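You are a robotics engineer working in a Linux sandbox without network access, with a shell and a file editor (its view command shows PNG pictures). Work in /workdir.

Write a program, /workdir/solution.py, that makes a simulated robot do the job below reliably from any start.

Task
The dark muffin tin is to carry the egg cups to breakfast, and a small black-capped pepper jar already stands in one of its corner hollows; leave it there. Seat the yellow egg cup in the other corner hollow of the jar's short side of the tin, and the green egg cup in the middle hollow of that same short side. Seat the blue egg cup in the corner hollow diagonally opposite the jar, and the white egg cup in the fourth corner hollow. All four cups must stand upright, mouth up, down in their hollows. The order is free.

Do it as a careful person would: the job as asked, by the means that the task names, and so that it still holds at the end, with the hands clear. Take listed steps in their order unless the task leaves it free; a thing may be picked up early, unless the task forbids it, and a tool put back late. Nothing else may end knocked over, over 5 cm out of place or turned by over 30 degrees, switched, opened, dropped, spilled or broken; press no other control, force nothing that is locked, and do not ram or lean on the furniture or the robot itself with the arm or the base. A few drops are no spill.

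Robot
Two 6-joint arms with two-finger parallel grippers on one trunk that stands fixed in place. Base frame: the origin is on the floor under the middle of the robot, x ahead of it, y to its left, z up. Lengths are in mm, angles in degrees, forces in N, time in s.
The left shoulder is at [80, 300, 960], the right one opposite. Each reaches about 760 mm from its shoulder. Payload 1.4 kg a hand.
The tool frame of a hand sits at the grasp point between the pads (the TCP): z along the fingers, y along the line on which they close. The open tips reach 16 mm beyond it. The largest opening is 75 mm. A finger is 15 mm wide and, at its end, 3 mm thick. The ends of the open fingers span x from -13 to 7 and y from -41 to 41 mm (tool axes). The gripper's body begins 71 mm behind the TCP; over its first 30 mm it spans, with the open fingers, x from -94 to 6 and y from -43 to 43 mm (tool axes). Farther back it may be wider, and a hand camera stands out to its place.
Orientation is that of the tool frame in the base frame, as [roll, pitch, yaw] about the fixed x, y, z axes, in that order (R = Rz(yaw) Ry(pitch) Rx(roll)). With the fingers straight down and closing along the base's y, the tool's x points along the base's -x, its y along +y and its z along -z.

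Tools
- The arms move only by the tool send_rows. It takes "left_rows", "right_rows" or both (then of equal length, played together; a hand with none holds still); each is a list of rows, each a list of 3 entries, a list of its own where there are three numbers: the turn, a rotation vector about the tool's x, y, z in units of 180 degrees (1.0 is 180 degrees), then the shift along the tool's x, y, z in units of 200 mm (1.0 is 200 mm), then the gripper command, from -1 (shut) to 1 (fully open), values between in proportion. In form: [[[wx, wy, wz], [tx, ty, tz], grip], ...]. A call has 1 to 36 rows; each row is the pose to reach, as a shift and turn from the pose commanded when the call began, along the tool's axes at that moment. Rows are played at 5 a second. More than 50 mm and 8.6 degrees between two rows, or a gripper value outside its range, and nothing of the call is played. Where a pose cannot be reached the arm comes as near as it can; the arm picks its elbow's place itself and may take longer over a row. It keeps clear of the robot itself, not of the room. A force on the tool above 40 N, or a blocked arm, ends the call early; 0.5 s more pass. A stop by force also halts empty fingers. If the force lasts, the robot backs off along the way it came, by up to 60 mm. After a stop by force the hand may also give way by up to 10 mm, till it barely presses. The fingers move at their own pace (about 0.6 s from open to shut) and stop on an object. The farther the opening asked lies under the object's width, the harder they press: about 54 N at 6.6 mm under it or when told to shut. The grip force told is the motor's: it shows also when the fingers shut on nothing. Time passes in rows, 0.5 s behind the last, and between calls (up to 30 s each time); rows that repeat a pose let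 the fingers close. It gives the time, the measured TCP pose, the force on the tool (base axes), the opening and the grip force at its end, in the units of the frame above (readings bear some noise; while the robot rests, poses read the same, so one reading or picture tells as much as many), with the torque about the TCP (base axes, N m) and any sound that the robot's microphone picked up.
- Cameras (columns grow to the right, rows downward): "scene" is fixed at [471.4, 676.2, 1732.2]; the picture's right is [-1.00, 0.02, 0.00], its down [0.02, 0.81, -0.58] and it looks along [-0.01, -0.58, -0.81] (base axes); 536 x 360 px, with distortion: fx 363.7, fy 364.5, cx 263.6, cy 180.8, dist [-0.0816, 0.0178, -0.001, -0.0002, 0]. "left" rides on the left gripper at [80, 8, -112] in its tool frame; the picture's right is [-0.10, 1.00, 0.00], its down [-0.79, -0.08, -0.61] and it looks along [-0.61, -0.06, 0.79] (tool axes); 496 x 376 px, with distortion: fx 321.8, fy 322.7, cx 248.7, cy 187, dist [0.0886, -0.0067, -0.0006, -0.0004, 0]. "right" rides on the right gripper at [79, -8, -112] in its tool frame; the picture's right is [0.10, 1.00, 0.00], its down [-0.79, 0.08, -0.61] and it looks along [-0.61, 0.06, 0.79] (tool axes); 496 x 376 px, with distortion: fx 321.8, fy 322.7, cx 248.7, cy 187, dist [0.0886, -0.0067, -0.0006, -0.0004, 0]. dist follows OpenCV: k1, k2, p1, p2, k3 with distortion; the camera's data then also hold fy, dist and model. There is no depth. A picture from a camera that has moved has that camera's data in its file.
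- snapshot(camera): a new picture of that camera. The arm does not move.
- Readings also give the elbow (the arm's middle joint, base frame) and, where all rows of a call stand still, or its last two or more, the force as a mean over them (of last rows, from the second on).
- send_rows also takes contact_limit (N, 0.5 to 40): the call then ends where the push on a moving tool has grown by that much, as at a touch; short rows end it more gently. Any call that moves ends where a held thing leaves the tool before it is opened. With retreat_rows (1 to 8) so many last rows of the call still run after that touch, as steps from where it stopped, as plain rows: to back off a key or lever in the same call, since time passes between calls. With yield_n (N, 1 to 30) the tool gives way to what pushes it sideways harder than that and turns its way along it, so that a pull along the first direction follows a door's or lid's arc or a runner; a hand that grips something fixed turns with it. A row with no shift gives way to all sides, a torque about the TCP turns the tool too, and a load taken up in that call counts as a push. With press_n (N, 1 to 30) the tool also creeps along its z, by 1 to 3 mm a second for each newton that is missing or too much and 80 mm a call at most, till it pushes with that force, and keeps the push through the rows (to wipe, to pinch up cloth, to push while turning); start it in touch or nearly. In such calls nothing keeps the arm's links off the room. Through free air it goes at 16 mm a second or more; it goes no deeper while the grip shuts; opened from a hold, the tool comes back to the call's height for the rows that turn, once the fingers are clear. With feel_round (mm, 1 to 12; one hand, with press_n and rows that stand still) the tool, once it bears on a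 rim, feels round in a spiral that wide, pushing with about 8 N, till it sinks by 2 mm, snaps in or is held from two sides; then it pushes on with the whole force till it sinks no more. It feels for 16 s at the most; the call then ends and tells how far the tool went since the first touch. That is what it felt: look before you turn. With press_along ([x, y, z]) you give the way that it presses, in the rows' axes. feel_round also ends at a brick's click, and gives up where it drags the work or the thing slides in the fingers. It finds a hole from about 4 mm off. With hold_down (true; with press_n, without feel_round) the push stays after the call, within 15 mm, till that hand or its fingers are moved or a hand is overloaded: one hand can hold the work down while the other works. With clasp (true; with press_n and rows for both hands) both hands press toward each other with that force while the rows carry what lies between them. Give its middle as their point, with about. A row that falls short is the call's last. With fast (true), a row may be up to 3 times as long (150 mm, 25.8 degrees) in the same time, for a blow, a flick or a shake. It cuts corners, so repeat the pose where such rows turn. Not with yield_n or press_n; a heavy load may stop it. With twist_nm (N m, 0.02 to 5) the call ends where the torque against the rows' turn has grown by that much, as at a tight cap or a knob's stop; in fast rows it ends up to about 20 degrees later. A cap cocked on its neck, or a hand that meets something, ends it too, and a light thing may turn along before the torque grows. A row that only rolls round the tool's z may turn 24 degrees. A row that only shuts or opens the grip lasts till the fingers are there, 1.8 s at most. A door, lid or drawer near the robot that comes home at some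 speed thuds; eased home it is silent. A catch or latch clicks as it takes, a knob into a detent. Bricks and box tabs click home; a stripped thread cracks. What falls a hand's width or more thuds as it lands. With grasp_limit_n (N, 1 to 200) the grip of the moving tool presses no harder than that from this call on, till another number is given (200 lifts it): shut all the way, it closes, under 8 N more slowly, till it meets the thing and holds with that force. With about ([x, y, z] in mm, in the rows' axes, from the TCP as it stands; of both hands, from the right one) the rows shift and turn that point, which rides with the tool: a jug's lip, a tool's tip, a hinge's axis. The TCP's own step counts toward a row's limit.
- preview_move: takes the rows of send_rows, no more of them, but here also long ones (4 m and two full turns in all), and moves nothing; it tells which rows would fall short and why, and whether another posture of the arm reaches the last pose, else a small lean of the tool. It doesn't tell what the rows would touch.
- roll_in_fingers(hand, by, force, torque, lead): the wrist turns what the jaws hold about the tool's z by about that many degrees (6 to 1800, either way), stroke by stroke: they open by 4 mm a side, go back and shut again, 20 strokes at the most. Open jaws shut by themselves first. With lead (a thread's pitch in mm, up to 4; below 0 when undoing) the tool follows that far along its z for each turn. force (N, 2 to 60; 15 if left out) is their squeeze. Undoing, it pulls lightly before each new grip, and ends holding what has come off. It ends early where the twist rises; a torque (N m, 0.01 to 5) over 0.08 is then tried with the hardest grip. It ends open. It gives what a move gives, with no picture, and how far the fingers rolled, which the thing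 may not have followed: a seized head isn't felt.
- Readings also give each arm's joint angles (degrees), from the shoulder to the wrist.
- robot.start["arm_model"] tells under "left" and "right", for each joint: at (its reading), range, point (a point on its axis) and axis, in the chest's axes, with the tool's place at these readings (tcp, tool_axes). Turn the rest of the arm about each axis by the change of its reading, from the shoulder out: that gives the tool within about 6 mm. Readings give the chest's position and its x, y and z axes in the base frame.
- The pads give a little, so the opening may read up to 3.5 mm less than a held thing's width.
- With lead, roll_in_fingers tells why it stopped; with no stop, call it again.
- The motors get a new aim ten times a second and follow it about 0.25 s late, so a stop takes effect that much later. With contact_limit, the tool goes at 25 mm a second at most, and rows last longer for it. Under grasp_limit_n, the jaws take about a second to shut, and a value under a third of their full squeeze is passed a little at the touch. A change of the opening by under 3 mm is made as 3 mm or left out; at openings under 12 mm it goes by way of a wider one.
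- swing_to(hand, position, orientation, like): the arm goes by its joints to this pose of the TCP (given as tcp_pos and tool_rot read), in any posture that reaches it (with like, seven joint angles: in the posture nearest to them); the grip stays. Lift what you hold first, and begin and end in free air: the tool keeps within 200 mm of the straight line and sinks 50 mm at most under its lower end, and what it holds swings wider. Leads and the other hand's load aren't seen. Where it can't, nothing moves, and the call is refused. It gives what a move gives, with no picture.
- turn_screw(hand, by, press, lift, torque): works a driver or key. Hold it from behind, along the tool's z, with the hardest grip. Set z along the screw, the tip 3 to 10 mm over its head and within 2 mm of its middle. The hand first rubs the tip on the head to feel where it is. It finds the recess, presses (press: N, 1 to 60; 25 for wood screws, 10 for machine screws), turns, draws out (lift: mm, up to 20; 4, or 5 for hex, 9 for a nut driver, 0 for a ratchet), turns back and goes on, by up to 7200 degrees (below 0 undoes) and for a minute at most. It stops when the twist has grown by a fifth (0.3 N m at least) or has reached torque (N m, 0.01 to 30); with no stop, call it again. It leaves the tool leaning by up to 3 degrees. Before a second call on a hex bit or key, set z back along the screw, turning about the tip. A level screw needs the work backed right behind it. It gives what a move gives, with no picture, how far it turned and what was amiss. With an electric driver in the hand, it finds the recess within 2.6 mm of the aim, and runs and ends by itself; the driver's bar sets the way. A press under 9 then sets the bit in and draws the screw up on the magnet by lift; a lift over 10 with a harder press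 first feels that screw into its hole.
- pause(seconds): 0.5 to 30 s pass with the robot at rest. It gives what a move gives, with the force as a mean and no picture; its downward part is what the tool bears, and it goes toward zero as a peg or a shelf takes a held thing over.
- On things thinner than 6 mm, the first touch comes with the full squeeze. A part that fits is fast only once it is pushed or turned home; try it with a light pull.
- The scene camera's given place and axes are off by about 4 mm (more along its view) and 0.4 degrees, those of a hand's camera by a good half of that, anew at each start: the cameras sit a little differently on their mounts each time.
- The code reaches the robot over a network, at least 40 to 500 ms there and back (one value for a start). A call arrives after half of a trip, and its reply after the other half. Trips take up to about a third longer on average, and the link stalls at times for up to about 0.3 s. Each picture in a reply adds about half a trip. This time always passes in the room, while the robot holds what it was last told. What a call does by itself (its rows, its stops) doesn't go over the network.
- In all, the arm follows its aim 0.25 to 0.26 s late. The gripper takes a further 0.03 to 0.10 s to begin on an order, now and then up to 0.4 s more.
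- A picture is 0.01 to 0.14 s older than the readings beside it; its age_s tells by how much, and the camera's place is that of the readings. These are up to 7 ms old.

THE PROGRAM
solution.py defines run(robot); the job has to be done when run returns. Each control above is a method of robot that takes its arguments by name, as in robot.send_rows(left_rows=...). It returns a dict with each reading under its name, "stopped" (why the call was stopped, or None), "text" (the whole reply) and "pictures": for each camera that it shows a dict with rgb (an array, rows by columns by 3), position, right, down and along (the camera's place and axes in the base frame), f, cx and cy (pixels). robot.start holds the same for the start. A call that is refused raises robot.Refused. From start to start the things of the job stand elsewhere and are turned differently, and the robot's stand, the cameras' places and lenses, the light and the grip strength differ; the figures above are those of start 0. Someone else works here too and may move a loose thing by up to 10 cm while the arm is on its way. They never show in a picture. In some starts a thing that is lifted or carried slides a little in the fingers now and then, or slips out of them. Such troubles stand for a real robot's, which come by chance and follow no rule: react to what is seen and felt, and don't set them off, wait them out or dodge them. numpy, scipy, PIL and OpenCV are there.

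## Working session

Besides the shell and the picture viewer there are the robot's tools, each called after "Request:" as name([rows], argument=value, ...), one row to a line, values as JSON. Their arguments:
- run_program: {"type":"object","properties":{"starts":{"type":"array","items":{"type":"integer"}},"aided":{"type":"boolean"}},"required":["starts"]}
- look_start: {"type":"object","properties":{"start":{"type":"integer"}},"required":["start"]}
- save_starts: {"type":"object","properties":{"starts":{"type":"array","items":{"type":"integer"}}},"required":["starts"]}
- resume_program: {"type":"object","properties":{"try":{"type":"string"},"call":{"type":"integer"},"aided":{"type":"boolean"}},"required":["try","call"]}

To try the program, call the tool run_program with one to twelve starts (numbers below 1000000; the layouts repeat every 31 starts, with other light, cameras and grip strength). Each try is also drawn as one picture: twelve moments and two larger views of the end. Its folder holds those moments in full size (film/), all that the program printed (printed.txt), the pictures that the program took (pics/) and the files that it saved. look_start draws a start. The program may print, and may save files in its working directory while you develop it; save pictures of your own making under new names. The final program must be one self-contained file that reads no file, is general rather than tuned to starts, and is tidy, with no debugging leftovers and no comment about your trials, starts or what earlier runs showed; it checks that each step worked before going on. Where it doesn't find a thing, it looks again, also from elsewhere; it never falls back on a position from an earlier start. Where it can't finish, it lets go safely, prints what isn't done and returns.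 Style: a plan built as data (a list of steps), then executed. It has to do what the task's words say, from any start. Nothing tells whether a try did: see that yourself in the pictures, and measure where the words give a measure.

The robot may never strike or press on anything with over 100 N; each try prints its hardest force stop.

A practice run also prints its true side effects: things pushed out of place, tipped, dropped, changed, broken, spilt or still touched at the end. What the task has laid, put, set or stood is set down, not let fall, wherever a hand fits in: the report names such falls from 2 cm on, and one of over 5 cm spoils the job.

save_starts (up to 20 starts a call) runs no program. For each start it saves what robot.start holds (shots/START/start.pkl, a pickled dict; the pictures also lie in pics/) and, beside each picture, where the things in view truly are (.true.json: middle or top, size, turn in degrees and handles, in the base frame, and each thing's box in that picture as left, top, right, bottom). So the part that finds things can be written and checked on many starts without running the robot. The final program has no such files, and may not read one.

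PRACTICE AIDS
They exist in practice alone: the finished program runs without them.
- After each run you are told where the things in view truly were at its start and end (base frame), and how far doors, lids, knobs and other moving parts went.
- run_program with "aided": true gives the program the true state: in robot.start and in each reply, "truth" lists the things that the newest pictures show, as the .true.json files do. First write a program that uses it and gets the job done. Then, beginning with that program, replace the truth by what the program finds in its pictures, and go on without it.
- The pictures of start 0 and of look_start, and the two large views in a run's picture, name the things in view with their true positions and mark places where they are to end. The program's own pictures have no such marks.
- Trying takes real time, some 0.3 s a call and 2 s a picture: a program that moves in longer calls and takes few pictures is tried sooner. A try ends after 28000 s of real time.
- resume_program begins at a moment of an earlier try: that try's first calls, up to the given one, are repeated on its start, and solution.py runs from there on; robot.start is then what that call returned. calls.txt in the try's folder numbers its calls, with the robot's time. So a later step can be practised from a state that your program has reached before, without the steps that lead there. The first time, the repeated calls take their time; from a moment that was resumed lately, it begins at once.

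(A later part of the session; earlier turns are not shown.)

```bash
cd /workdir && cat build.sh && wc -l src/* && cat src/p0_head.py src/p1_see.py
```

```text
#!/bin/bash
cd /workdir
cat src/p[0-9]_*.py > solution.py
[ "$1" = final ] || cat src/dev_footer.py >> solution.py
[ -n "$2" ] && cat "$2" >> solution.py
python3 -c "import ast;ast.parse(open('solution.py').read())" && wc -l solution.py
   59 src/dev_footer.py
  114 src/p0_head.py
  478 src/p1_see.py
   77 src/p2_world.py
  224 src/p3_arm.py
  173 src/p4_room.py
  199 src/p5_plan.py
  281 src/p6_job.py
   17 src/x_cam.py
   15 src/x_drop.py
 1637 total
"""Seat four egg cups in a muffin tin, in hollows named by where the pepper jar stands.

Lengths are in mm, angles in degrees, poses are 4 x 4 matrices.  The rims of the tin's hollows
serve as a calibration pattern: each picture that shows them corrects the camera that took it.
"""
import copy
import itertools
from dataclasses import dataclass
from functools import cache

import cv2
import numpy as np
from numpy.linalg import inv, norm
from scipy.ndimage import map_coordinates, maximum_filter, uniform_filter1d
from scipy.spatial.transform import Rotation

# ---------------------------------------------------------------- the things

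COUNTER = 895.0
WORK_AREA = np.array([[300.0, -650.0], [860.0, 650.0]])

TIN_HALF = np.array([175.0, 132.5])
TIN_TOP = COUNTER + 33.0
TIN_FLOOR = COUNTER + 4.0
HOLLOW_RADIUS = 35.1
HOLLOW_FLOOR_RADIUS = 25.0
HOLLOWS = np.array([[u, v, 0.0] for u in (-120, -40, 40, 120) for v in (-83, 0, 83)])
CORNERS = HOLLOWS[[0, 2, 9, 11]]

JAR_RADIUS = 22.0
JAR_TOP = TIN_FLOOR + 85.0

CUP_HALF = 22.0
CUP_RADIUS = 22.5
FOOT_RADIUS = 20.0
BOWL_PROFILE = ((-10.7, 6.2), (-7.2, 9.9), (20.8, CUP_RADIUS), (CUP_HALF, 22.1))
FOOT_PROFILE = ((-CUP_HALF, FOOT_RADIUS), (-19.2, FOOT_RADIUS), (-10.7, 6.2))
HUES = {"yellow": (44.0, 11.0), "green": (145.0, 35.0), "blue": (216.0, 25.0)}

FULL_OPENING = 75.0


class Trouble(Exception):
    """A step did not work out."""


# ---------------------------------------------------------------- geometry

def pose(position=(0.0, 0.0, 0.0), axes=np.eye(3)):
    result = np.eye(4)
    result[:3, :3], result[:3, 3] = axes, position
    return result


def turn(vector):
    """The rotation matrix of a rotation vector in degrees."""
    return cv2.Rodrigues(np.radians(np.asarray(vector, float)))[0]


def turn_vector(axes):
    return Rotation.from_matrix(axes).as_rotvec(degrees=True)


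def nudge(six):
    return pose(six[:3], turn(six[3:]))


def apply(frame, points):
    return np.asarray(points, float) @ frame[:3, :3].T + frame[:3, 3]


def shifted(frames, shift):
    return pose(shift) @ frames


def unit(vectors):
    return vectors / np.maximum(norm(vectors, axis=-1, keepdims=True), 1e-9)


def ring(radius, z=0.0, count=48):
    angle = np.arange(count) * 2 * np.pi / count
    return np.stack([radius * np.cos(angle), radius * np.sin(angle), np.full(count, z)], 1)


def ramp(values, low, high):
    return np.clip((values - low) / (high - low), 0.0, 1.0)


def lean_of(cup):
    """The angle between a cup's axis and the vertical."""
    return float(np.degrees(np.arccos(np.clip(cup[2, 2], -1, 1))))


def cup_axes(axis):
    """Axes for a cup whose mouth points that way; one that is nearly on its side or head is taken to be so."""
    lean = np.degrees(np.arccos(np.clip(axis[2], -1, 1)))
    if lean > 168:
        return turn((180, 0, 0))
    return turn(unit(np.cross([0, 0, 1], axis)) * (90.0 if abs(lean - 90) < 12 else lean))


def differ(cup, other, distance, angle):
    change = inv(cup) @ other
    return norm(change[:3, 3]) > distance or lean_of(change) > angle


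def tin_frame(x, y, yaw):
    return pose((x, y, TIN_TOP), turn((0, 0, yaw)))


BOWL = np.vstack([ring(radius, z) for z, radius in BOWL_PROFILE])
FOOT = np.vstack([ring(radius, z) for z, radius in FOOT_PROFILE])
CUP = np.vstack([BOWL, FOOT])


# ---------------------------------------------------------------- pictures

def blur(image, sigma):
    return cv2.GaussianBlur(image.astype(np.float32), (0, 0), sigma)


def sample(image, uv):
    return map_coordinates(image, [uv[..., 1], uv[..., 0]], order=1, mode="nearest")


def fill_hull(mask, uv, value=1):
    hull = cv2.convexHull(np.round(np.clip(uv, -2000, 2000) * 16).astype(np.int32))
    cv2.fillConvexPoly(mask, hull, value, cv2.LINE_8, 4)


def camera_pose(picture):
    axes = np.array([picture["right"], picture["down"], picture["along"]]).T
    return pose(picture["position"], Rotation.from_matrix(axes).as_matrix())


class View:
    """A picture with its lens, its camera's pose and the pixels that the hand leaves free."""

    FINGER = np.array([[9, -2, 19], [-10, -2, 16], [9, 6, 19], [10, 9, -12], [10, 24, -50],
                       [10, 24, -70], [10, -2, -70], [-50, -2, -50]], float)
    HAND_EDGE = np.array([[6, -70, -57], [6, 70, -57], [6, -70, -115], [6, 70, -115]], float)

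    def __init__(self, picture):
        self.rgb = self._balanced(np.asarray(picture["rgb"], np.float32))
        self.shape = self.rgb.shape[:2]
        self.focal = np.array([picture["f"], picture.get("fy", picture["f"])])
        self.centre = np.array([picture["cx"], picture["cy"]])
        self.dist = np.array(picture.get("dist", np.zeros(5)), float)
        self.pose = camera_pose(picture)
        self.free = np.ones(self.shape, np.uint8)
        self.covered = np.zeros(self.shape, np.uint8)
        self.tool, self.opening = None, FULL_OPENING
        self.grey = self.rgb.mean(2)

    @staticmethod
    def _balanced(rgb):
        smooth = blur(rgb, 2.0).reshape(-1, 3)
        top = smooth.max(1)
        dull = smooth[(top - smooth.min(1) < 0.3 * top) & (top > 30) & (top < 235)]
        if len(dull) < 500:
            return rgb
        return rgb / np.median(dull / dull.mean(1, keepdims=True), 0)

    def seen_from(self, camera):
        other = copy.copy(self)
        other.pose = camera
        return other

    def mask_hand(self, mount, opening):
        """Mark the pixels of the fingers and the gripper's body; mount is the camera in the tool."""
        local = self.seen_from(mount)
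        for side in (-1, 1):
            fill_hull(self.free, local.project((self.FINGER + [0, opening / 2, 0]) * [1, side, 1]), 0)
        fill_hull(self.free, local.project(self.HAND_EDGE), 0)
        self.opening = opening

    def behind(self, solids):
        """The same view, with what lies behind these convex point sets counted as unseen."""
        other = copy.copy(self)
        other.covered = np.zeros(self.shape, np.uint8)
        for points in solids:
            if self.local(points)[:, 2].min() > 20:
                fill_hull(other.covered, self.project(points))
        other.covered = cv2.dilate(other.covered, np.ones((5, 5), np.uint8))
        return other

    def local(self, points):
        return (points - self.pose[:3, 3]) @ self.pose[:3, :3]

    def project(self, points):
        local = self.local(points)
        xy = np.clip(local[..., :2] / np.maximum(local[..., 2:], 1.0), -1.5, 1.5)
        x, y = xy[..., 0], xy[..., 1]
        k1, k2, p1, p2, k3 = self.dist
        r2 = x * x + y * y
        gain = 1 + r2 * (k1 + r2 * (k2 + r2 * k3))
        bent = np.stack([x * gain + 2 * p1 * x * y + p2 * (r2 + 2 * x * x),
                         y * gain + 2 * p2 * x * y + p1 * (r2 + 2 * y * y)], -1)
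        return bent * self.focal + self.centre

    def on_level(self, uv, z):
        """Where the pixels' rays meet the level z (far away if they do not)."""
        lens = np.array([[self.focal[0], 0, self.centre[0]], [0, self.focal[1], self.centre[1]], [0, 0, 1]])
        uv = np.asarray(uv, float)
        flat = cv2.undistortPoints(uv.reshape(-1, 1, 2), lens, self.dist).reshape(uv.shape)
        rays = np.concatenate([flat, np.ones_like(flat[..., :1])], -1) @ self.pose[:3, :3].T
        return self.pose[:3, 3] + rays * ((z - self.pose[2, 3]) / np.minimum(rays[..., 2:], -1e-3))

    def shows(self, points):
        """Which points are in the picture and not behind the hand."""
        uv = self.project(points)
        limit = np.array(self.shape[::-1]) - 4
        inside = (self.local(points)[..., 2] > 30) & np.all((uv > 3) & (uv < limit), -1)
        column, row = np.moveaxis(np.clip(uv, 0, limit).astype(int), -1, 0)
        clear = self.free[row, column] > 0
        if self.tool is not None:
            in_tool = apply(inv(self.tool), points)
            clear |= (np.abs(in_tool[..., 1]) < self.opening / 2 - 1) & (in_tool[..., 2] > -40)
        return inside & clear & (self.covered[row, column] == 0)

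    def usual_grey(self, tin):
        """The middling brightness of the tin and the counter round it."""
        u, v = np.meshgrid(np.arange(-320, 321, 10), np.arange(-150, 151, 10))
        near = apply(tin, np.stack([u, v, 0 * u], -1))
        smooth, shown = blur(self.grey, 2.5), self.shows(near)
        return np.median(sample(smooth, self.project(near[shown])) if shown.sum() > 60 else smooth[self.free > 0])


class Edges:
    """The slopes of a picture in which the thing sought is brighter inside than outside."""

    def __init__(self, layer, clear_step):
        self.down, self.across = np.gradient(blur(layer, 0.8) / clear_step)

    def strength(self, uv, normals):
        return -(sample(self.across, uv) * normals[..., 0] + sample(self.down, uv) * normals[..., 1])


class Contours(Edges):
    """Edges that may be brighter on either side, but have to run the way that is expected."""

    def strength(self, uv, normals):
        along, askew = super().strength(uv, normals), super().strength(uv, normals[..., ::-1] * [1, -1])
        return np.maximum(along, -0.7 * along) - np.abs(askew)

    def steadiness(self, uv, normals):
        """The share of an outline along which an edge keeps its sense for a while, as speckles do not."""
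        along = super().strength(uv + np.array([-1.5, 0, 1.5])[:, None, None] * normals, normals)
        askew = np.abs(super().strength(uv, normals[:, ::-1] * [1, -1]))
        return ramp(np.abs(uniform_filter1d(along, 11)).max(0) - uniform_filter1d(askew, 11), 0.05, 0.45).mean()


@dataclass
class Fit:
    values: np.ndarray
    covariance: np.ndarray
    support: float
    count: int
    surprise: float


def fit_outline(edges, outline, project, start, mean, covariance, reaches, noise):
    """Pull a model's outline onto the picture's edges, against a Gaussian prior.

    outline(values) gives model points and their outward normals in the picture;
    project(values, points) gives their pixels.  Gives None where too little is in view.
    """
    values, stiffness = np.array(start, float), inv(covariance)
    for reach in reaches:
        points, normals = outline(values)
        if len(points) < 12:
            return None
        uv = project(values, points)
        offsets = np.arange(-reach, reach + 0.1, 0.25 if reach < 4 else 0.5)
        strength = edges.strength(uv[:, None] + offsets[:, None] * normals[:, None], normals[:, None])
        merit = (np.minimum(strength, 1.5) + 0.1 * strength) * np.exp(-0.5 * (offsets / reach) ** 2)
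        best = merit.argmax(1)
        weight = ramp(strength[np.arange(len(best)), best], 0.2, 1.0)
        slopes = np.stack([((project(values + 0.05 * step, points) - uv) * normals).sum(1) / 0.05
                           for step in np.eye(len(values))], 1)
        change, scale = np.zeros(len(values)), max(reach / 3, 0.7)
        for width in (3 * scale, 2 * scale, scale, scale, scale):
            miss = offsets[best] - slopes @ change
            weighted = slopes.T * (weight / (1 + (miss / width) ** 2) / max(noise, scale) ** 2)
            information = weighted @ slopes + stiffness
            change = np.linalg.solve(information, weighted @ offsets[best] + stiffness @ (mean - values))
        values = values + change
    on_edge = (np.abs(offsets[best] - slopes @ change) < 1.0) & (weight > 0.3)
    surprise = float((values - mean) @ stiffness @ (values - mean))
    return Fit(values, inv(information), float(on_edge.mean()), len(points), surprise)


# ---------------------------------------------------------------- the fingers

FINGER_OUTLINE = np.array([[-28.7, 0.0, -16.0], [-9.2, 0.0, 11.1], [0.5, 0.0, 15.0], [4.5, 1.8, 14.0],
                           [7.0, 6.9, -13.3], [7.0, 13.9, -30.0]])


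def finger_outline(corners, opening):
    """Points on the outlines of both fingers in the tool frame, with the way along them."""
    points, ways = [], []
    for side, (first, last) in itertools.product((-1, 1), zip(corners, corners[1:])):
        count = max(2, int(norm(last - first) / 1.5))
        along = first + (np.arange(count)[:, None] + 0.5) / count * (last - first)
        points.append((along + [0, opening / 2, 0]) * [1, side, 1])
        ways.append(np.tile((last - first) * [side, 1, side], (count, 1)))
    return np.vstack(points), np.vstack(ways)


def fit_mount(view, mount, corners=FINGER_OUTLINE):
    """How far the hand's camera sits off its given place in the tool, from the fingers' outline."""
    points, ways = finger_outline(corners, view.opening)
    edges = Edges(-np.log(view.grey + 10), 0.06)

    def project(shift, at):
        return view.seen_from(shifted(mount, shift)).project(at)

    tangents = unit(project(np.zeros(3), points + 0.01 * ways) - project(np.zeros(3), points))
    normals = tangents[:, ::-1] * [1, -1]
    grid = np.array(list(itertools.product(np.arange(-6, 6.1, 1.0), np.arange(-6, 6.1, 1.0), (-4, 0, 4))))
    shifts = grid @ mount[:3, :3].T
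    uv = project(np.zeros(3), points - shifts[:, None])
    start = shifts[np.clip(edges.strength(uv, normals), -0.5, 1.0).sum(1).argmax()]
    return fit_outline(edges, lambda _: (points, normals), project, start, np.zeros(3),
                       np.eye(3) * 2.0 ** 2, (4, 3, 2, 2), 1.5)


# ---------------------------------------------------------------- the tin and the jar

RIMS = (HOLLOWS[:, None] + ring(HOLLOW_RADIUS, count=60)).reshape(-1, 3)
RIMS_OUTWARD = np.tile(ring(1.0, count=60), (len(HOLLOWS), 1))
TIN_FLATS = np.array([[u, v, 0.0] for u in (-160, -80, 0, 80, 160) for v in (-118, -41.5, 41.5, 118)])


def search_tin(view):
    """The tin's x, y and yaw: where a level view best shows twelve rings with smooth metal between."""
    cell = 2.5
    low, high = WORK_AREA[0] - 100, WORK_AREA[1] + 100
    x, y = np.meshgrid(np.arange(low[0], high[0], cell), np.arange(low[1], high[1], cell), indexing="ij")
    level = np.stack([x, y, np.full_like(x, TIN_TOP)], -1)
    shown = view.shows(level)
    log_grey = np.log(view.grey + 10)
    uv = view.project(level)
    slope_x, slope_y = np.gradient(blur(sample(log_grey, uv), 1.0))
    size = np.hypot(slope_x, slope_y) + 0.02
    roughness = sample(np.sqrt(blur((log_grey - blur(log_grey, 1.5)) ** 2, 2.0)), uv)
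    smooth = ramp(roughness, 2.5 * np.percentile(roughness[shown], 25), 0.0) if shown.any() else roughness
    span = np.arange(-17, 18) * cell
    ring_x, ring_y = np.meshgrid(span, span, indexing="ij")
    radius = np.maximum(np.hypot(ring_x, ring_y), 1.0)
    band = np.exp(-0.5 * ((radius - HOLLOW_RADIUS) / cell) ** 2)
    rings = sum(cv2.filter2D(slope / size * shown, -1, band * part / radius / band.sum())
                for slope, part in ((slope_x, ring_x), (slope_y, ring_y)))
    best = (-np.inf, None)
    for yaw in np.arange(0.0, 180.0, 2.0):
        score = np.zeros(x.shape, np.float32)
        for layer, points in ((rings, HOLLOWS), (0.15 * smooth * shown, TIN_FLATS)):
            for step in np.round((points @ turn((0, 0, yaw)).T)[:, :2] / cell).astype(int):
                score += np.roll(layer, -step, (0, 1))
        at = np.unravel_index(score.argmax(), score.shape)
        if score[at] > best[0]:
            best = (score[at], np.array([x[at], y[at], yaw]))
    return best[1]


def rim_outline(view, tin):
    """The rim points that a view shows, in the tin's frame, and their normals in the picture."""
    points = apply(tin, RIMS)
    outward = RIMS_OUTWARD @ tin[:3, :3].T
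    uv = view.project(points)
    tangents = unit(view.project(points + 0.1 * np.cross([0, 0, 1], outward)) - uv)
    normals = tangents[:, ::-1] * [1, -1]
    normals *= np.sign(((view.project(points + outward) - uv) * normals).sum(1))[:, None]
    shown = view.shows(points) & (unit(view.pose[:3, 3] - points)[:, 2] > 0.12)
    return RIMS[shown], normals[shown]


def jar_evidence(view, tin):
    """For each corner, how much it looks like holding the jar: a black cap over a pale label."""
    flats = apply(tin, TIN_FLATS)
    shown = view.shows(flats)
    if shown.sum() < 4:
        return np.zeros(len(CORNERS))
    metal = np.median(sample(blur(view.grey, 1.0), view.project(flats[shown])))
    evidence = []
    for corner in apply(tin, CORNERS):
        axis = np.array([corner[0], corner[1], 0.0])
        cap = axis + np.vstack([ring(r, JAR_TOP - drop, 12) for r in (5, 13) for drop in (1, 6, 11)])
        wall = np.vstack([ring(JAR_RADIUS - 1, TIN_TOP + rise, 36) for rise in (2, 6, 10, 14)])
        wall = axis + wall[wall[:, :2] @ unit(view.pose[:2, 3] - corner[:2]) > 4]
        if min(view.shows(cap).mean(), view.shows(wall).mean()) < 0.6:
            evidence.append(0.0)
            continue
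        cap_grey = sample(view.grey, view.project(cap[view.shows(cap)])) / metal
        wall_grey = sample(view.grey, view.project(wall[view.shows(wall)])) / metal
        black = ramp(np.percentile(cap_grey, 75), 1.0, 0.7)
        pale = ramp(np.percentile(wall_grey, 88), 1.3, 2.0)
        evidence.append(black * pale + 0.5 * (black + pale) - 0.7)
    return np.array(evidence)


# ---------------------------------------------------------------- the cups

def behind_tin(view, tin, points):
    """Which points the tin hides from the camera."""
    eye, local = apply(inv(tin), view.pose[:3, 3]), apply(inv(tin), points)
    share = np.clip(eye[2] / np.maximum(eye[2] - local[..., 2:], 1e-3), 0, 1)
    crossing, place = (eye + (local - eye) * share)[..., :2], local[..., :2]
    hollow = HOLLOWS[norm(place[..., None, :] - HOLLOWS[:, :2], axis=-1).argmin(-1), :2]
    open_top = np.maximum(norm(crossing - hollow, axis=-1), norm(place - hollow, axis=-1)) < HOLLOW_RADIUS - 2
    within = np.all(np.abs(crossing) < TIN_HALF + 3, -1) | np.all(np.abs(place) < TIN_HALF - 10, -1)
    return (local[..., 2] < 0) & within & ~open_top


def silhouette(view, cup):
    """Points on a cup's silhouette, in its own frame, and their normals in the picture."""
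    hulls = []
    for part in (BOWL, FOOT):
        uv = view.project(apply(cup, part)).astype(np.float32)
        order = cv2.convexHull(uv, returnPoints=False).ravel()
        hulls.append((part[order], uv[order]))
    spacing = max(sum(cv2.arcLength(uv, True) for _, uv in hulls) / 140, 0.1)
    points, normals = [], []
    for (corners, uv), (_, other) in zip(hulls, hulls[::-1]):
        sides = np.roll(uv, -1, 0) - uv
        ends = np.cumsum(norm(sides, axis=1) + 1e-6)
        marks = np.arange(spacing / 2, ends[-1], spacing)
        side = np.searchsorted(ends, marks)
        share = (1 - (ends[side] - marks) / (norm(sides[side], axis=1) + 1e-6))[:, None]
        at = uv[side] + share * sides[side]
        outward = unit(sides[side][:, ::-1] * [1, -1])
        outward *= np.sign(((at - uv.mean(0)) * outward).sum(1))[:, None]
        bare = np.array([cv2.pointPolygonTest(other, tuple(p), True) < -1 for p in at.tolist()], bool)
        points.append((corners[side] + share * (np.roll(corners, -1, 0) - corners)[side])[bare])
        normals.append(outward[bare])
    return np.vstack(points), np.vstack(normals)


@dataclass
class Sighting:
    """A cup's pose (origin at its middle, z toward its mouth) and how well the picture bears it out."""
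    pose: np.ndarray
    score: float
    in_view: float


class CupFinder:
    """Finds a cup in one view as a patch of its colour; others are point sets that may hide it."""

    CORE = np.vstack([ring(0.75 * r, z, 10) for z, r in ((20, 22.0), (10, 17.5), (0, 13.0), (-20, 20.0))])
    CHANNELS = {"yellow": (-0.6, 1.6, -1), "green": (-1, 1, 0), "blue": (-1, 0, 1), "white": (0, 0.3, 0.7)}

    def __init__(self, view, tin, colour, others):
        self.view, self.tin, self.others = view, tin, others
        self.likeness = self._likeness(colour).astype(np.float32)
        self.edges = self._edges(view.rgb @ np.array(self.CHANNELS[colour], np.float32))

    def _likeness(self, colour):
        """How much each pixel looks like the cup, from 0 to 1."""
        hue, saturation, value = np.moveaxis(cv2.cvtColor(blur(self.view.rgb, 0.7), cv2.COLOR_RGB2HSV), 2, 0)
        if colour == "white":
            usual = self.view.usual_grey(self.tin)
            return ramp(value, 1.1 * usual, min(2.0 * usual, 120 + 0.6 * usual)) * ramp(saturation, 0.4, 0.25)
        middle, spread = HUES[colour]
        vivid = ramp(saturation, 0.45, 0.65) if colour == "yellow" else ramp(saturation, 0.18, 0.38)
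        return ramp(np.abs(hue - middle), spread, 0.6 * spread) * vivid * ramp(value, 10, 25)

    def _edges(self, layer):
        sure = layer[self.likeness > 0.7]
        return Edges(layer, 0.07 * max(np.median(sure) if len(sure) else 0.0, 20.0))

    def _outline(self, cup):
        return silhouette(self.view, cup)

    def _evidence(self, uv, normals, size):
        """For outline points that are roughly in place, how much the picture looks like a cup's edge there."""
        return sample(self.likeness, uv - 0.13 * size * normals) - sample(self.likeness, uv + 0.15 * size * normals)

    def _score(self, uv, normals, size, support):
        step = normals * max(1.5, 0.08 * size)
        inside, outside = (sample(self.likeness, at).mean() for at in (uv - step, uv + 1.5 * step))
        return 0.5 * (inside - outside) + 0.5 * support * ramp(inside, 0.1, 0.4)

    def blobs(self, count):
        """The pixels where the colour makes a patch of a cup's size, the clearest first."""
        view = self.view
        rows, columns = np.indices(view.shape)
        places = view.on_level(np.stack([columns, rows], -1), COUNTER + CUP_HALF)
        size = FOOT_RADIUS * view.focal[0] / np.maximum(view.local(places)[..., 2], 50.0)
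        usable = np.all((places[..., :2] > WORK_AREA[0]) & (places[..., :2] < WORK_AREA[1]), -1)
        free = view.free.astype(np.float32)
        score = np.zeros(view.shape, np.float32)
        for radius in 3.0 * 1.25 ** np.arange(15):
            band = usable & (np.abs(np.log(size / radius)) <= np.log(1.25) / 2)
            if not band.any():
                continue
            span = np.arange(-int(2.2 * radius), int(2.2 * radius) + 1)
            distance = np.hypot(*np.meshgrid(span, span)) / radius
            means = []
            for kernel in (distance < 0.95, (distance > 1.5) & (distance < 2.2)):
                kernel = (kernel / kernel.sum()).astype(np.float32)
                total, cover = (cv2.filter2D(image, -1, kernel, borderType=cv2.BORDER_CONSTANT)
                                for image in (self.likeness * free, free))
                means.append(total / np.maximum(cover, 0.6))
            score[band] = (means[0] - 1.5 * means[1])[band]
        peaks = np.argwhere((score == maximum_filter(score, 9)) & (score > 0.1))
        found = []
        for row, column in sorted(peaks, key=lambda at: -score[tuple(at)]):
            if len(found) < count and all(norm(places[row, column] - places[r, c]) > 35 for c, r in found):
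                found.append((column, row))
        return found

    def fit(self, guess, place_spread, lean_spread):
        """Fit the cup's outline round a guessed pose; the spreads say how far to trust the guess."""
        depth = self.view.local(guess[:3, 3])[2]
        if depth < 60:
            return None
        view = self.view.behind(solid for solid in self.others if self.view.local(solid)[:, 2].mean() < depth - 25)
        size, spread = CUP_RADIUS * view.focal[0] / depth, np.r_[place_spread, lean_spread, lean_spread]

        def shows(points):
            return view.shows(points) & ~behind_tin(view, self.tin, points)

        def placed(values):
            return shifted(guess @ pose(axes=turn((values[3], values[4], 0))), values[:3])

        def outline(values):
            points, normals = self._outline(placed(values))
            shown = shows(apply(placed(values), points))
            return points[shown], normals[shown]

        def project(values, points):
            return view.project(apply(placed(values), points))

        start = np.r_[self._best_shift(guess, spread[:3], shows, size), 0, 0]
        reaches = [max(2.0, share * size) for share in (0.2, 0.15, 0.12, 0.1, 0.07, 0.04, 0.04)]
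        fit = fit_outline(self.edges, outline, project, start, np.zeros(5), np.diag(spread ** 2), reaches, 1.5)
        if fit is None:
            return None
        cup, (points, normals) = placed(fit.values), outline(fit.values)
        if len(points) < 12:
            return None
        score = self._score(project(fit.values, points), normals, size, fit.support)
        return Sighting(cup, float(score), len(points) / len(self._outline(cup)[0]))

    def refit(self, guess):
        """Fit a cup that rests about as guessed; one that stands is taken to stand straight."""
        place, lean = ((8, 8, 3), 0.5) if lean_of(guess) < 5 else ((8, 8, 5), 12.0)
        seen = self.fit(guess, place, lean)
        return seen and self.fit(seen.pose, np.divide(place, 2), lean / 2)

    def _best_shift(self, guess, spread, shows, size):
        """The shift of the guess, across the line of sight, that the picture bears out best."""
        view = self.view
        points, normals = (part[::2] for part in self._outline(guess))
        sight = unit(guess[:3, 3] - view.pose[:3, 3])
        across = unit(np.cross(sight, view.pose[:3, 1]))
        plane = np.stack([across, np.cross(sight, across)])
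        seen = plane @ np.diag(spread ** 2) @ plane.T
        steps = np.array(list(itertools.product(np.linspace(-2.5, 2.5, 21), repeat=2)))
        shifts = steps @ np.linalg.cholesky(seen).T @ inv(seen) @ plane @ np.diag(spread ** 2)
        edge, core = (apply(guess, part) + shifts[:, None] for part in (points, self.CORE))
        on_edge = np.where(shows(edge), self._evidence(view.project(edge), normals, size), 0.3)
        filled = np.where(shows(core), sample(self.likeness, view.project(core)), 0.4)
        return shifts[(on_edge.mean(1) + 0.4 * filled.mean(1) - 0.01 * (steps ** 2).sum(1)).argmax()]


class WhiteCupFinder(CupFinder):
    """From near by, a shaded white cup is no brighter than the wall or the counter: it is known by its contours."""

    RIM = ring(CUP_RADIUS - 0.5, CUP_HALF, 40)

    def _likeness(self, colour):
        return cv2.morphologyEx(super()._likeness(colour), cv2.MORPH_OPEN, np.ones((5, 5)))

    def _edges(self, layer):
        return Contours(layer, 0.035 * self.view.usual_grey(self.tin))

    def _outline(self, cup):
        """The silhouette, and the near side of the rim if the mouth is in view."""
        eye = apply(inv(cup), self.view.pose[:3, 3])
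        rim = self.RIM[(unit(self.RIM[:, :2]) @ unit(eye[:2]) > 0.3) & (eye[2] > CUP_HALF + 4)]
        uv, ahead = (self.view.project(apply(cup, at)) for at in (rim, rim + 0.01 * np.cross([0, 0, 1], rim)))
        points, normals = silhouette(self.view, cup)
        return np.vstack([points, rim]), np.vstack([normals, unit(ahead - uv)[:, ::-1] * [1, -1]])

    def _evidence(self, uv, normals, size):
        return np.clip(np.max([self.edges.strength(uv + step * normals, normals) for step in (-2, 0, 2)], 0), 0, 1)

    def _score(self, uv, normals, size, support):
        pale = ramp(sample(self.likeness, uv - 0.12 * size * normals).mean(), 0.02, 0.2)
        return 0.9 * (support + self.edges.steadiness(uv, normals)) * (0.8 + 0.2 * pale) - 0.82
```

```bash
cd /workdir && cat src/p2_world.py src/p3_arm.py
```

```text
# ---------------------------------------------------------------- what is known of the room

class Calibration:
    """A Kalman filter over the tin's x, y and yaw and the pose error of each camera's carrier."""

    SLOTS = {"scene": np.arange(3, 9), "left": np.arange(9, 15), "right": np.arange(15, 21)}
    TIN_SPREAD = np.array([12.0, 12.0, 2.5])
    HAND_SPREAD = np.repeat([4.5, 3.0], 3)
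    HAND_DRIFT = np.repeat([1.3, 0.45], 3)

    def __init__(self):
        self.state = np.zeros(21)
        spread = np.r_[self.TIN_SPREAD, np.repeat([4.0, 0.4], 3), self.HAND_SPREAD, self.HAND_SPREAD]
        self.covariance = np.diag(spread ** 2)
        self.last_place = {}

    @property
    def tin(self):
        return tin_frame(*self.state[:3])

    def error(self, camera):
        """The true pose of a camera's carrier in the frame of its read pose."""
        return nudge(self.state[self.SLOTS[camera]])

    def reset_tin(self, place):
        """Start anew with the tin about there; of its two like ends, keep the one that it had."""
        self.state[:3] = [*place[:2], self.state[2] + (place[2] - self.state[2] + 90) % 180 - 90]
        self.covariance[:3], self.covariance[:, :3] = 0.0, 0.0
        self.covariance[:3, :3] = np.diag(self.TIN_SPREAD ** 2)

    def drift(self, camera, place):
        """A hand's error changes as it travels, and the tin may have been brushed."""
        travel = norm(place - self.last_place.get(camera, place))
        self.last_place[camera] = place
        if camera != "scene":
            slots = self.SLOTS[camera]
            self.covariance[slots, slots] += self.HAND_DRIFT ** 2 * (0.05 + travel / 150)
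        self.covariance[[0, 1, 2], [0, 1, 2]] += np.array([0.3, 0.3, 0.1]) ** 2

    def match(self, view, camera, read, mount):
        """Fit the hollows' rims in a view whose camera sits at mount on a carrier read at read."""
        slots = np.r_[0:3, self.SLOTS[camera]]
        mean, covariance = self.state[slots], self.covariance[np.ix_(slots, slots)]
        edges = Edges(-np.log(view.grey + 10), 0.02)

        def seen(values):
            return view.seen_from(read @ nudge(values[3:]) @ mount)

        def outline(values):
            return rim_outline(seen(values), tin_frame(*values[:3]))

        def project(values, points):
            return seen(values).project(apply(tin_frame(*values[:3]), points))

        points, normals = outline(mean)
        if len(points) < 40:
            return None
        draws = np.random.default_rng(0).multivariate_normal(mean, covariance, 500, method="eigh")
        draws[0] = mean
        uv = np.stack([project(values, points[::2]) for values in draws])
        doubt = float(np.clip(np.median(norm(uv - uv[0], axis=2)), 2.0, 14.0))
        wide = Edges(-blur(np.log(view.grey + 10), doubt / 5), 0.02 / max(1.0, doubt / 5))
        ranked = np.argsort(-np.clip(wide.strength(uv, normals[::2]), -1, 1).mean(1))
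        reaches = [max(2.0, share * doubt) for share in (1.0, 0.8, 0.6, 0.4, 0.25, 0.0, 0.0)]
        fits = [fit_outline(edges, outline, project, start, mean, covariance, reaches, 2.0)
                for start in [mean, *draws[ranked[:3]]]]
        return max(filter(None, fits), key=lambda fit: fit.support * len(points) - fit.surprise, default=None)

    def accept(self, camera, fit):
        slots = np.r_[0:3, self.SLOTS[camera]]
        prior = self.covariance[np.ix_(slots, slots)]
        gain = self.covariance[:, slots] @ inv(prior)
        self.state = self.state + gain @ (fit.values - self.state[slots])
        self.covariance = self.covariance - gain @ (prior - fit.covariance) @ gain.T
        self.covariance = (self.covariance + self.covariance.T) / 2


# ---------------------------------------------------------------- the arms

def hand_axes(heading, pitch):
    """Fingers closing level, leaning by pitch from straight down toward the heading."""
    return turn((0, 0, heading)) @ turn((0, -pitch, 0)) @ np.diag([-1.0, 1.0, -1.0])


def between(first, last, share):
    swing = turn_vector(last[:3, :3] @ first[:3, :3].T)
    return pose(first[:3, 3] + share * (last[:3, 3] - first[:3, 3]), turn(share * swing) @ first[:3, :3])


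def path_through(poses, step, angle_step):
    """Poses along straight legs, without the first, at most step and angle_step apart."""
    path = []
    for first, last in zip(poses, poses[1:]):
        swing = turn_vector(last[:3, :3] @ first[:3, :3].T)
        shift = last[:3, 3] - first[:3, 3]
        count = int(np.ceil(max(norm(shift) / step, norm(swing) / angle_step, 1.0)))
        path += [pose(first[:3, 3] + shift * i / count, turn(swing * i / count) @ first[:3, :3])
                 for i in range(1, count + 1)]


class Reach:
    """Closed-form joint angles of an arm with a turning base, three parallel joints and a wrist."""

    MM_PER_DEGREE = 3.5

    def __init__(self, model, chest):
        points = np.array(model["point"]) + chest
        roll_axis = unit(np.array(model["axis"][6]))
        wrist = points[6] + roll_axis * ((points[5] - points[6]) @ roll_axis)
        axes = Rotation.from_matrix(np.array(model["tool_axes"]).T).as_matrix()
        tool = pose(np.array(model["tcp"]) + chest, axes)
        self.base = points[0, :2]
        self.shoulder = np.array([norm(points[1, :2] - self.base), points[1, 2]])
        self.links = norm([points[3] - points[1], points[4] - points[3], wrist - points[4]], axis=1)
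        self.wrist = apply(inv(tool), wrist)
        ranges = np.array(model["range"])[[0, 1, 3, 4, 5, 6]]
        self.limits = ranges - ranges.mean(1, keepdims=True)
        self.limits[1:4] = ranges[1:4] + (self.joints([tool])[0, 1:4] - np.array(model["at"])[[1, 3, 4]])[:, None]
        self.limits[2, 0] = -np.inf
        self.safe_limits = np.maximum(self.limits[:, 0] + 0.5, [-180, -180, 3, -180, -180, -180]), self.limits[:, 1] - 0.5

    def heading(self, place):
        return float(np.degrees(np.arctan2(place[1] - self.base[1], place[0] - self.base[0])))

    def _solve(self, tools):
        upper, fore, stub = self.links
        wrist = tools[:, :3, :3] @ self.wrist + tools[:, :3, 3]
        radial = np.c_[wrist[:, :2] - self.base, np.zeros(len(tools))]
        radius, radial = norm(radial, axis=1), unit(radial)
        lateral, along = np.cross([0, 0, 1], radial), tools[:, :3, 2]
        slope = np.arctan2((along * radial).sum(1), along[:, 2]) % (2 * np.pi)
        out = radius - stub * np.sin(slope) - self.shoulder[0]
        up = wrist[:, 2] - stub * np.cos(slope) - self.shoulder[1]
        span = np.hypot(out, up)
        elbow = np.arccos(np.clip((span ** 2 - upper ** 2 - fore ** 2) / (2 * upper * fore), -1, 1))
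        shoulder = np.arctan2(out, up) - np.arctan2(fore * np.sin(elbow), upper + fore * np.cos(elbow))
        sway_axis = unit(np.cross(lateral, along))
        roll = np.arctan2((tools[:, :3, 1] * sway_axis).sum(1), (tools[:, :3, 0] * sway_axis).sum(1))
        sway = np.arcsin(np.clip((along * lateral).sum(1), -1, 1))
        joints = [np.arctan2(radial[:, 1], radial[:, 0]), shoulder, elbow, slope - shoulder - elbow, sway, roll]
        return np.degrees(np.stack(joints, 1)), upper + fore - span

    def joints(self, tools):
        """For each tool pose: base, shoulder, elbow, and the wrist's bend, sway and roll."""
        return self._solve(np.asarray(tools))[0]

    def tool(self, joints):
        base, sway, roll = joints[[0, 4, 5]]
        slopes = np.cumsum(joints[1:4])
        out, up = self.shoulder + self.links @ np.c_[np.sin(np.radians(slopes)), np.cos(np.radians(slopes))]
        axes = turn((0, 0, base)) @ turn((0, slopes[-1], 0)) @ turn((-sway, 0, 0)) @ turn((0, 0, -roll))
        return pose(np.r_[self.base, up] + turn((0, 0, base))[:, 0] * out - axes @ self.wrist, axes)

    def slack(self, tools):
        """Roughly how many mm each tool pose lies within reach (below 0: out of reach)."""
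        joints, spare = self._solve(np.asarray(tools))
        room = np.minimum(joints - self.limits[:, 0], self.limits[:, 1] - joints).min(1)
        return np.minimum(spare, room * self.MM_PER_DEGREE)


class Arm:
    """One arm.  Goals are true tool poses; the calibration turns them into readings to aim at.

    Each soft joint trails its aim by an angle that depends on the way it last moved.  That drag
    is learnt from the readings and added to the aims.
    """

    USUAL_DRAG = np.array([[-0.15, -0.55, -0.6, -0.6, -0.1, -0.1], [0.15, 0.7, 0.6, 0.45, 0.1, 0.1]])
    MOST_LAG = np.array([1.2, 2.0, 2.5, 3.5, 2.0, 2.0])
    FINGER = np.array([[5, 1.5, 13, 2], [-9, 1.5, 11, 2], [5, 3, 2, 2], [-15, 1.5, 2, 2], [4, 4, -12, 3],
                       [-24, 2, -12, 3], [0, 6, -24, 7], [-2, 10, -42, 11], [-34, 8, -38, 10],
                       [-5, 11, -62, 13], [-48, 11, -60, 13]], float)
    BODY = np.array([[x, y, -88, 18] for x in (-78, -44, -10) for y in (-30, 0, 30)]
                    + [[x, y, z, 9] for x in (-92, 0) for y in (-38, 38) for z in (-76, -100)]
                    + [[-44, 0, -130, 42], [-44, 0, -175, 42], [-100, 0, -166, 38], [-44, 0, -240, 45]], float)
    CAMERA = np.array(list(itertools.product((-7, 7), (-7, 7), (-5, -19))), float)

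    def __init__(self, robot, side, calibration):
        self.robot, self.side, self.calibration = robot, side, calibration
        self.reach = Reach(robot.start["arm_model"][side], np.array(robot.start["chest position"]))
        self._note(robot.start)
        self.aim = self.read
        self.drag = self.USUAL_DRAG.copy()
        self.grip = 1.0
        self.given_mount = inv(self.read) @ camera_pose(robot.start["pictures"][side])
        self.mount = self.given_mount
        self.load, self.held = None, None

    def _note(self, reply):
        axes = Rotation.from_euler("xyz", reply[self.side + "_tool_rot"], degrees=True).as_matrix()
        self.read = pose(reply[self.side + "_tcp_pos"], axes)
        self.opening = reply[self.side + "_gripper_width"]

    @property
    def tool(self):
        return self.read @ self.calibration.error(self.side)

    def readings(self, tools):
        return np.asarray(tools) @ inv(self.calibration.error(self.side))

    def spheres(self, opening):
        """Spheres (x, y, z, radius) in the tool frame that cover the hand and its camera."""
        finger = self.FINGER + [0, opening / 2, 0, 0]
        camera = apply(self.mount, self.CAMERA)
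        stalk = np.linspace([10, 0, -125], camera.mean(0), 5)[:-1]
        return np.vstack([finger, finger * [1, -1, 1, 1], self.BODY, np.insert(np.vstack([camera, stalk]), 3, 6, 1)])

    def _play(self, aims, **options):
        for first in range(0, len(aims), 36):
            batch = aims[first:first + 36]
            rows = [[(turn_vector(step[:3, :3]) / 180).tolist(), (step[:3, 3] / 200).tolist(), self.grip]
                    for step in inv(self.aim) @ batch]
            try:
                reply = self.robot.send_rows(**{self.side + "_rows": rows}, **options)
            except self.robot.Refused as refusal:
                raise Trouble(f"the {self.side} arm refused a move: {refusal}") from refusal
            self._note(reply)
            self.aim = self.read if reply["stopped"] else batch[-1]
            if reply["stopped"]:
                raise Trouble(f"the {self.side} arm {reply['stopped']}")

    def _aims(self, joints):
        """The aims that make the joints run through these angles, beginning with the present ones."""
        lag, aims = self.reach.joints([self.aim])[0] - joints[0], []
        for step, angles in zip(np.diff(joints, axis=0), joints[1:]):
            wanted = np.where(step > 0, self.drag[1], self.drag[0]) - lag
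            lag = lag + np.clip(wanted, np.minimum(4 * step, -0.3 * step), np.maximum(4 * step, -0.3 * step))
            lag = np.clip(lag, -self.MOST_LAG, self.MOST_LAG)
            aims.append(self.reach.tool(np.clip(angles + lag, *self.reach.safe_limits)))
        return path_through([self.aim, *aims], 45.0, 8.0)

    def _learn_drag(self, joints):
        last_leg = joints[-1] - joints[max(-5, -len(joints))]
        aimed, reached = self.reach.joints([self.aim, self.read])
        for joint in np.flatnonzero((np.abs(last_leg) > 0.8) & (last_leg * (joints[-1] - joints[-2]) > 0)):
            way = int(last_leg[joint] > 0)
            surprise = np.clip(aimed[joint] - reached[joint] - self.drag[way, joint], -0.8, 0.8)
            self.drag[[way, 1 - way], joint] += surprise * np.array([0.6, 0.3])

    def move(self, goals, speed):
        """Go straight through the goals, easing into the last."""
        path = [self.read, *path_through([self.read, *self.readings(goals)], speed / 5, 5.0)]
        path[-1:-1] = [between(path[-2], path[-1], share) for share in (0.6, 0.9)]
        slack = self.reach.slack(path)
        if slack.min() < min(0.0, slack[0] - 0.5):
            raise Trouble(f"the {self.side} arm cannot reach that way")
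        joints = self.reach.joints(path)
        self._play(self._aims(joints))
        self._learn_drag(joints)

    def settle(self, goal, tolerance):
        """Work the soft joints up to a goal nearby."""
        for _ in range(3):
            if norm(goal[:3, 3] - self.tool[:3, 3]) < tolerance:
                return
            self.move([goal], 50.0)
        if norm(goal[:3, 3] - self.tool[:3, 3]) > tolerance + 5:
            raise Trouble(f"the {self.side} hand is held up")

    def set_opening(self, opening, **options):
        self.grip = float(np.clip(2 * opening / FULL_OPENING - 1, -1, 1))
        self._play(np.array([self.aim] * 2), **options)


CUP_SPHERES = np.vstack([np.c_[ring(radius, z, 10), np.full(10, 4.0)] for radius, z in ((16.5, -18), (19, 18))])


def centres(frames, spheres):
    return spheres[:, :3] @ np.swapaxes(frames[..., :3, :3], -1, -2) + frames[..., None, :3, 3]


class Obstacles:
    """The counter, the tin with its hollows, and an upright post round each other solid."""

    def __init__(self, tin, solids):
        self.into_tin = inv(tin)
        self.back = tin[0, 3] + np.abs(tin[0, :2]) @ TIN_HALF
        self.posts = []
        for points in solids:
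            middle = (points[:, :2].min(0) + points[:, :2].max(0)) / 2
            self.posts.append((*middle, norm(points[:, :2] - middle, axis=1).max(), points[:, 2].max()))

    def gaps(self, frames, spheres):
        """For each frame and each sphere that it carries, the gap to the nearest obstacle."""
        points = centres(frames, spheres)
        local = apply(self.into_tin, points)
        outside = self._distance(np.abs(local[..., 0]) - TIN_HALF[0], np.abs(local[..., 1]) - TIN_HALF[1])
        off_axis = norm(local[..., None, :2] - HOLLOWS[:, :2], axis=-1).min(-1)
        wall = np.interp(points[..., 2], (TIN_FLOOR, TIN_TOP), (HOLLOW_FLOOR_RADIUS, HOLLOW_RADIUS))
        gaps = np.minimum(self._distance(np.maximum(outside, wall - off_axis), local[..., 2]), points[..., 2] - COUNTER)
        for x, y, radius, top in self.posts:
            gaps = np.minimum(gaps, self._distance(norm(points[..., :2] - (x, y), axis=-1) - radius, points[..., 2] - top))
        return gaps - spheres[:, 3]

    @staticmethod
    def _distance(first, second):
        """The signed distance from a solid that lies where both measures are below 0."""
        return np.hypot(np.maximum(first, 0), np.maximum(second, 0)) + np.minimum(np.maximum(first, second), 0)
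```

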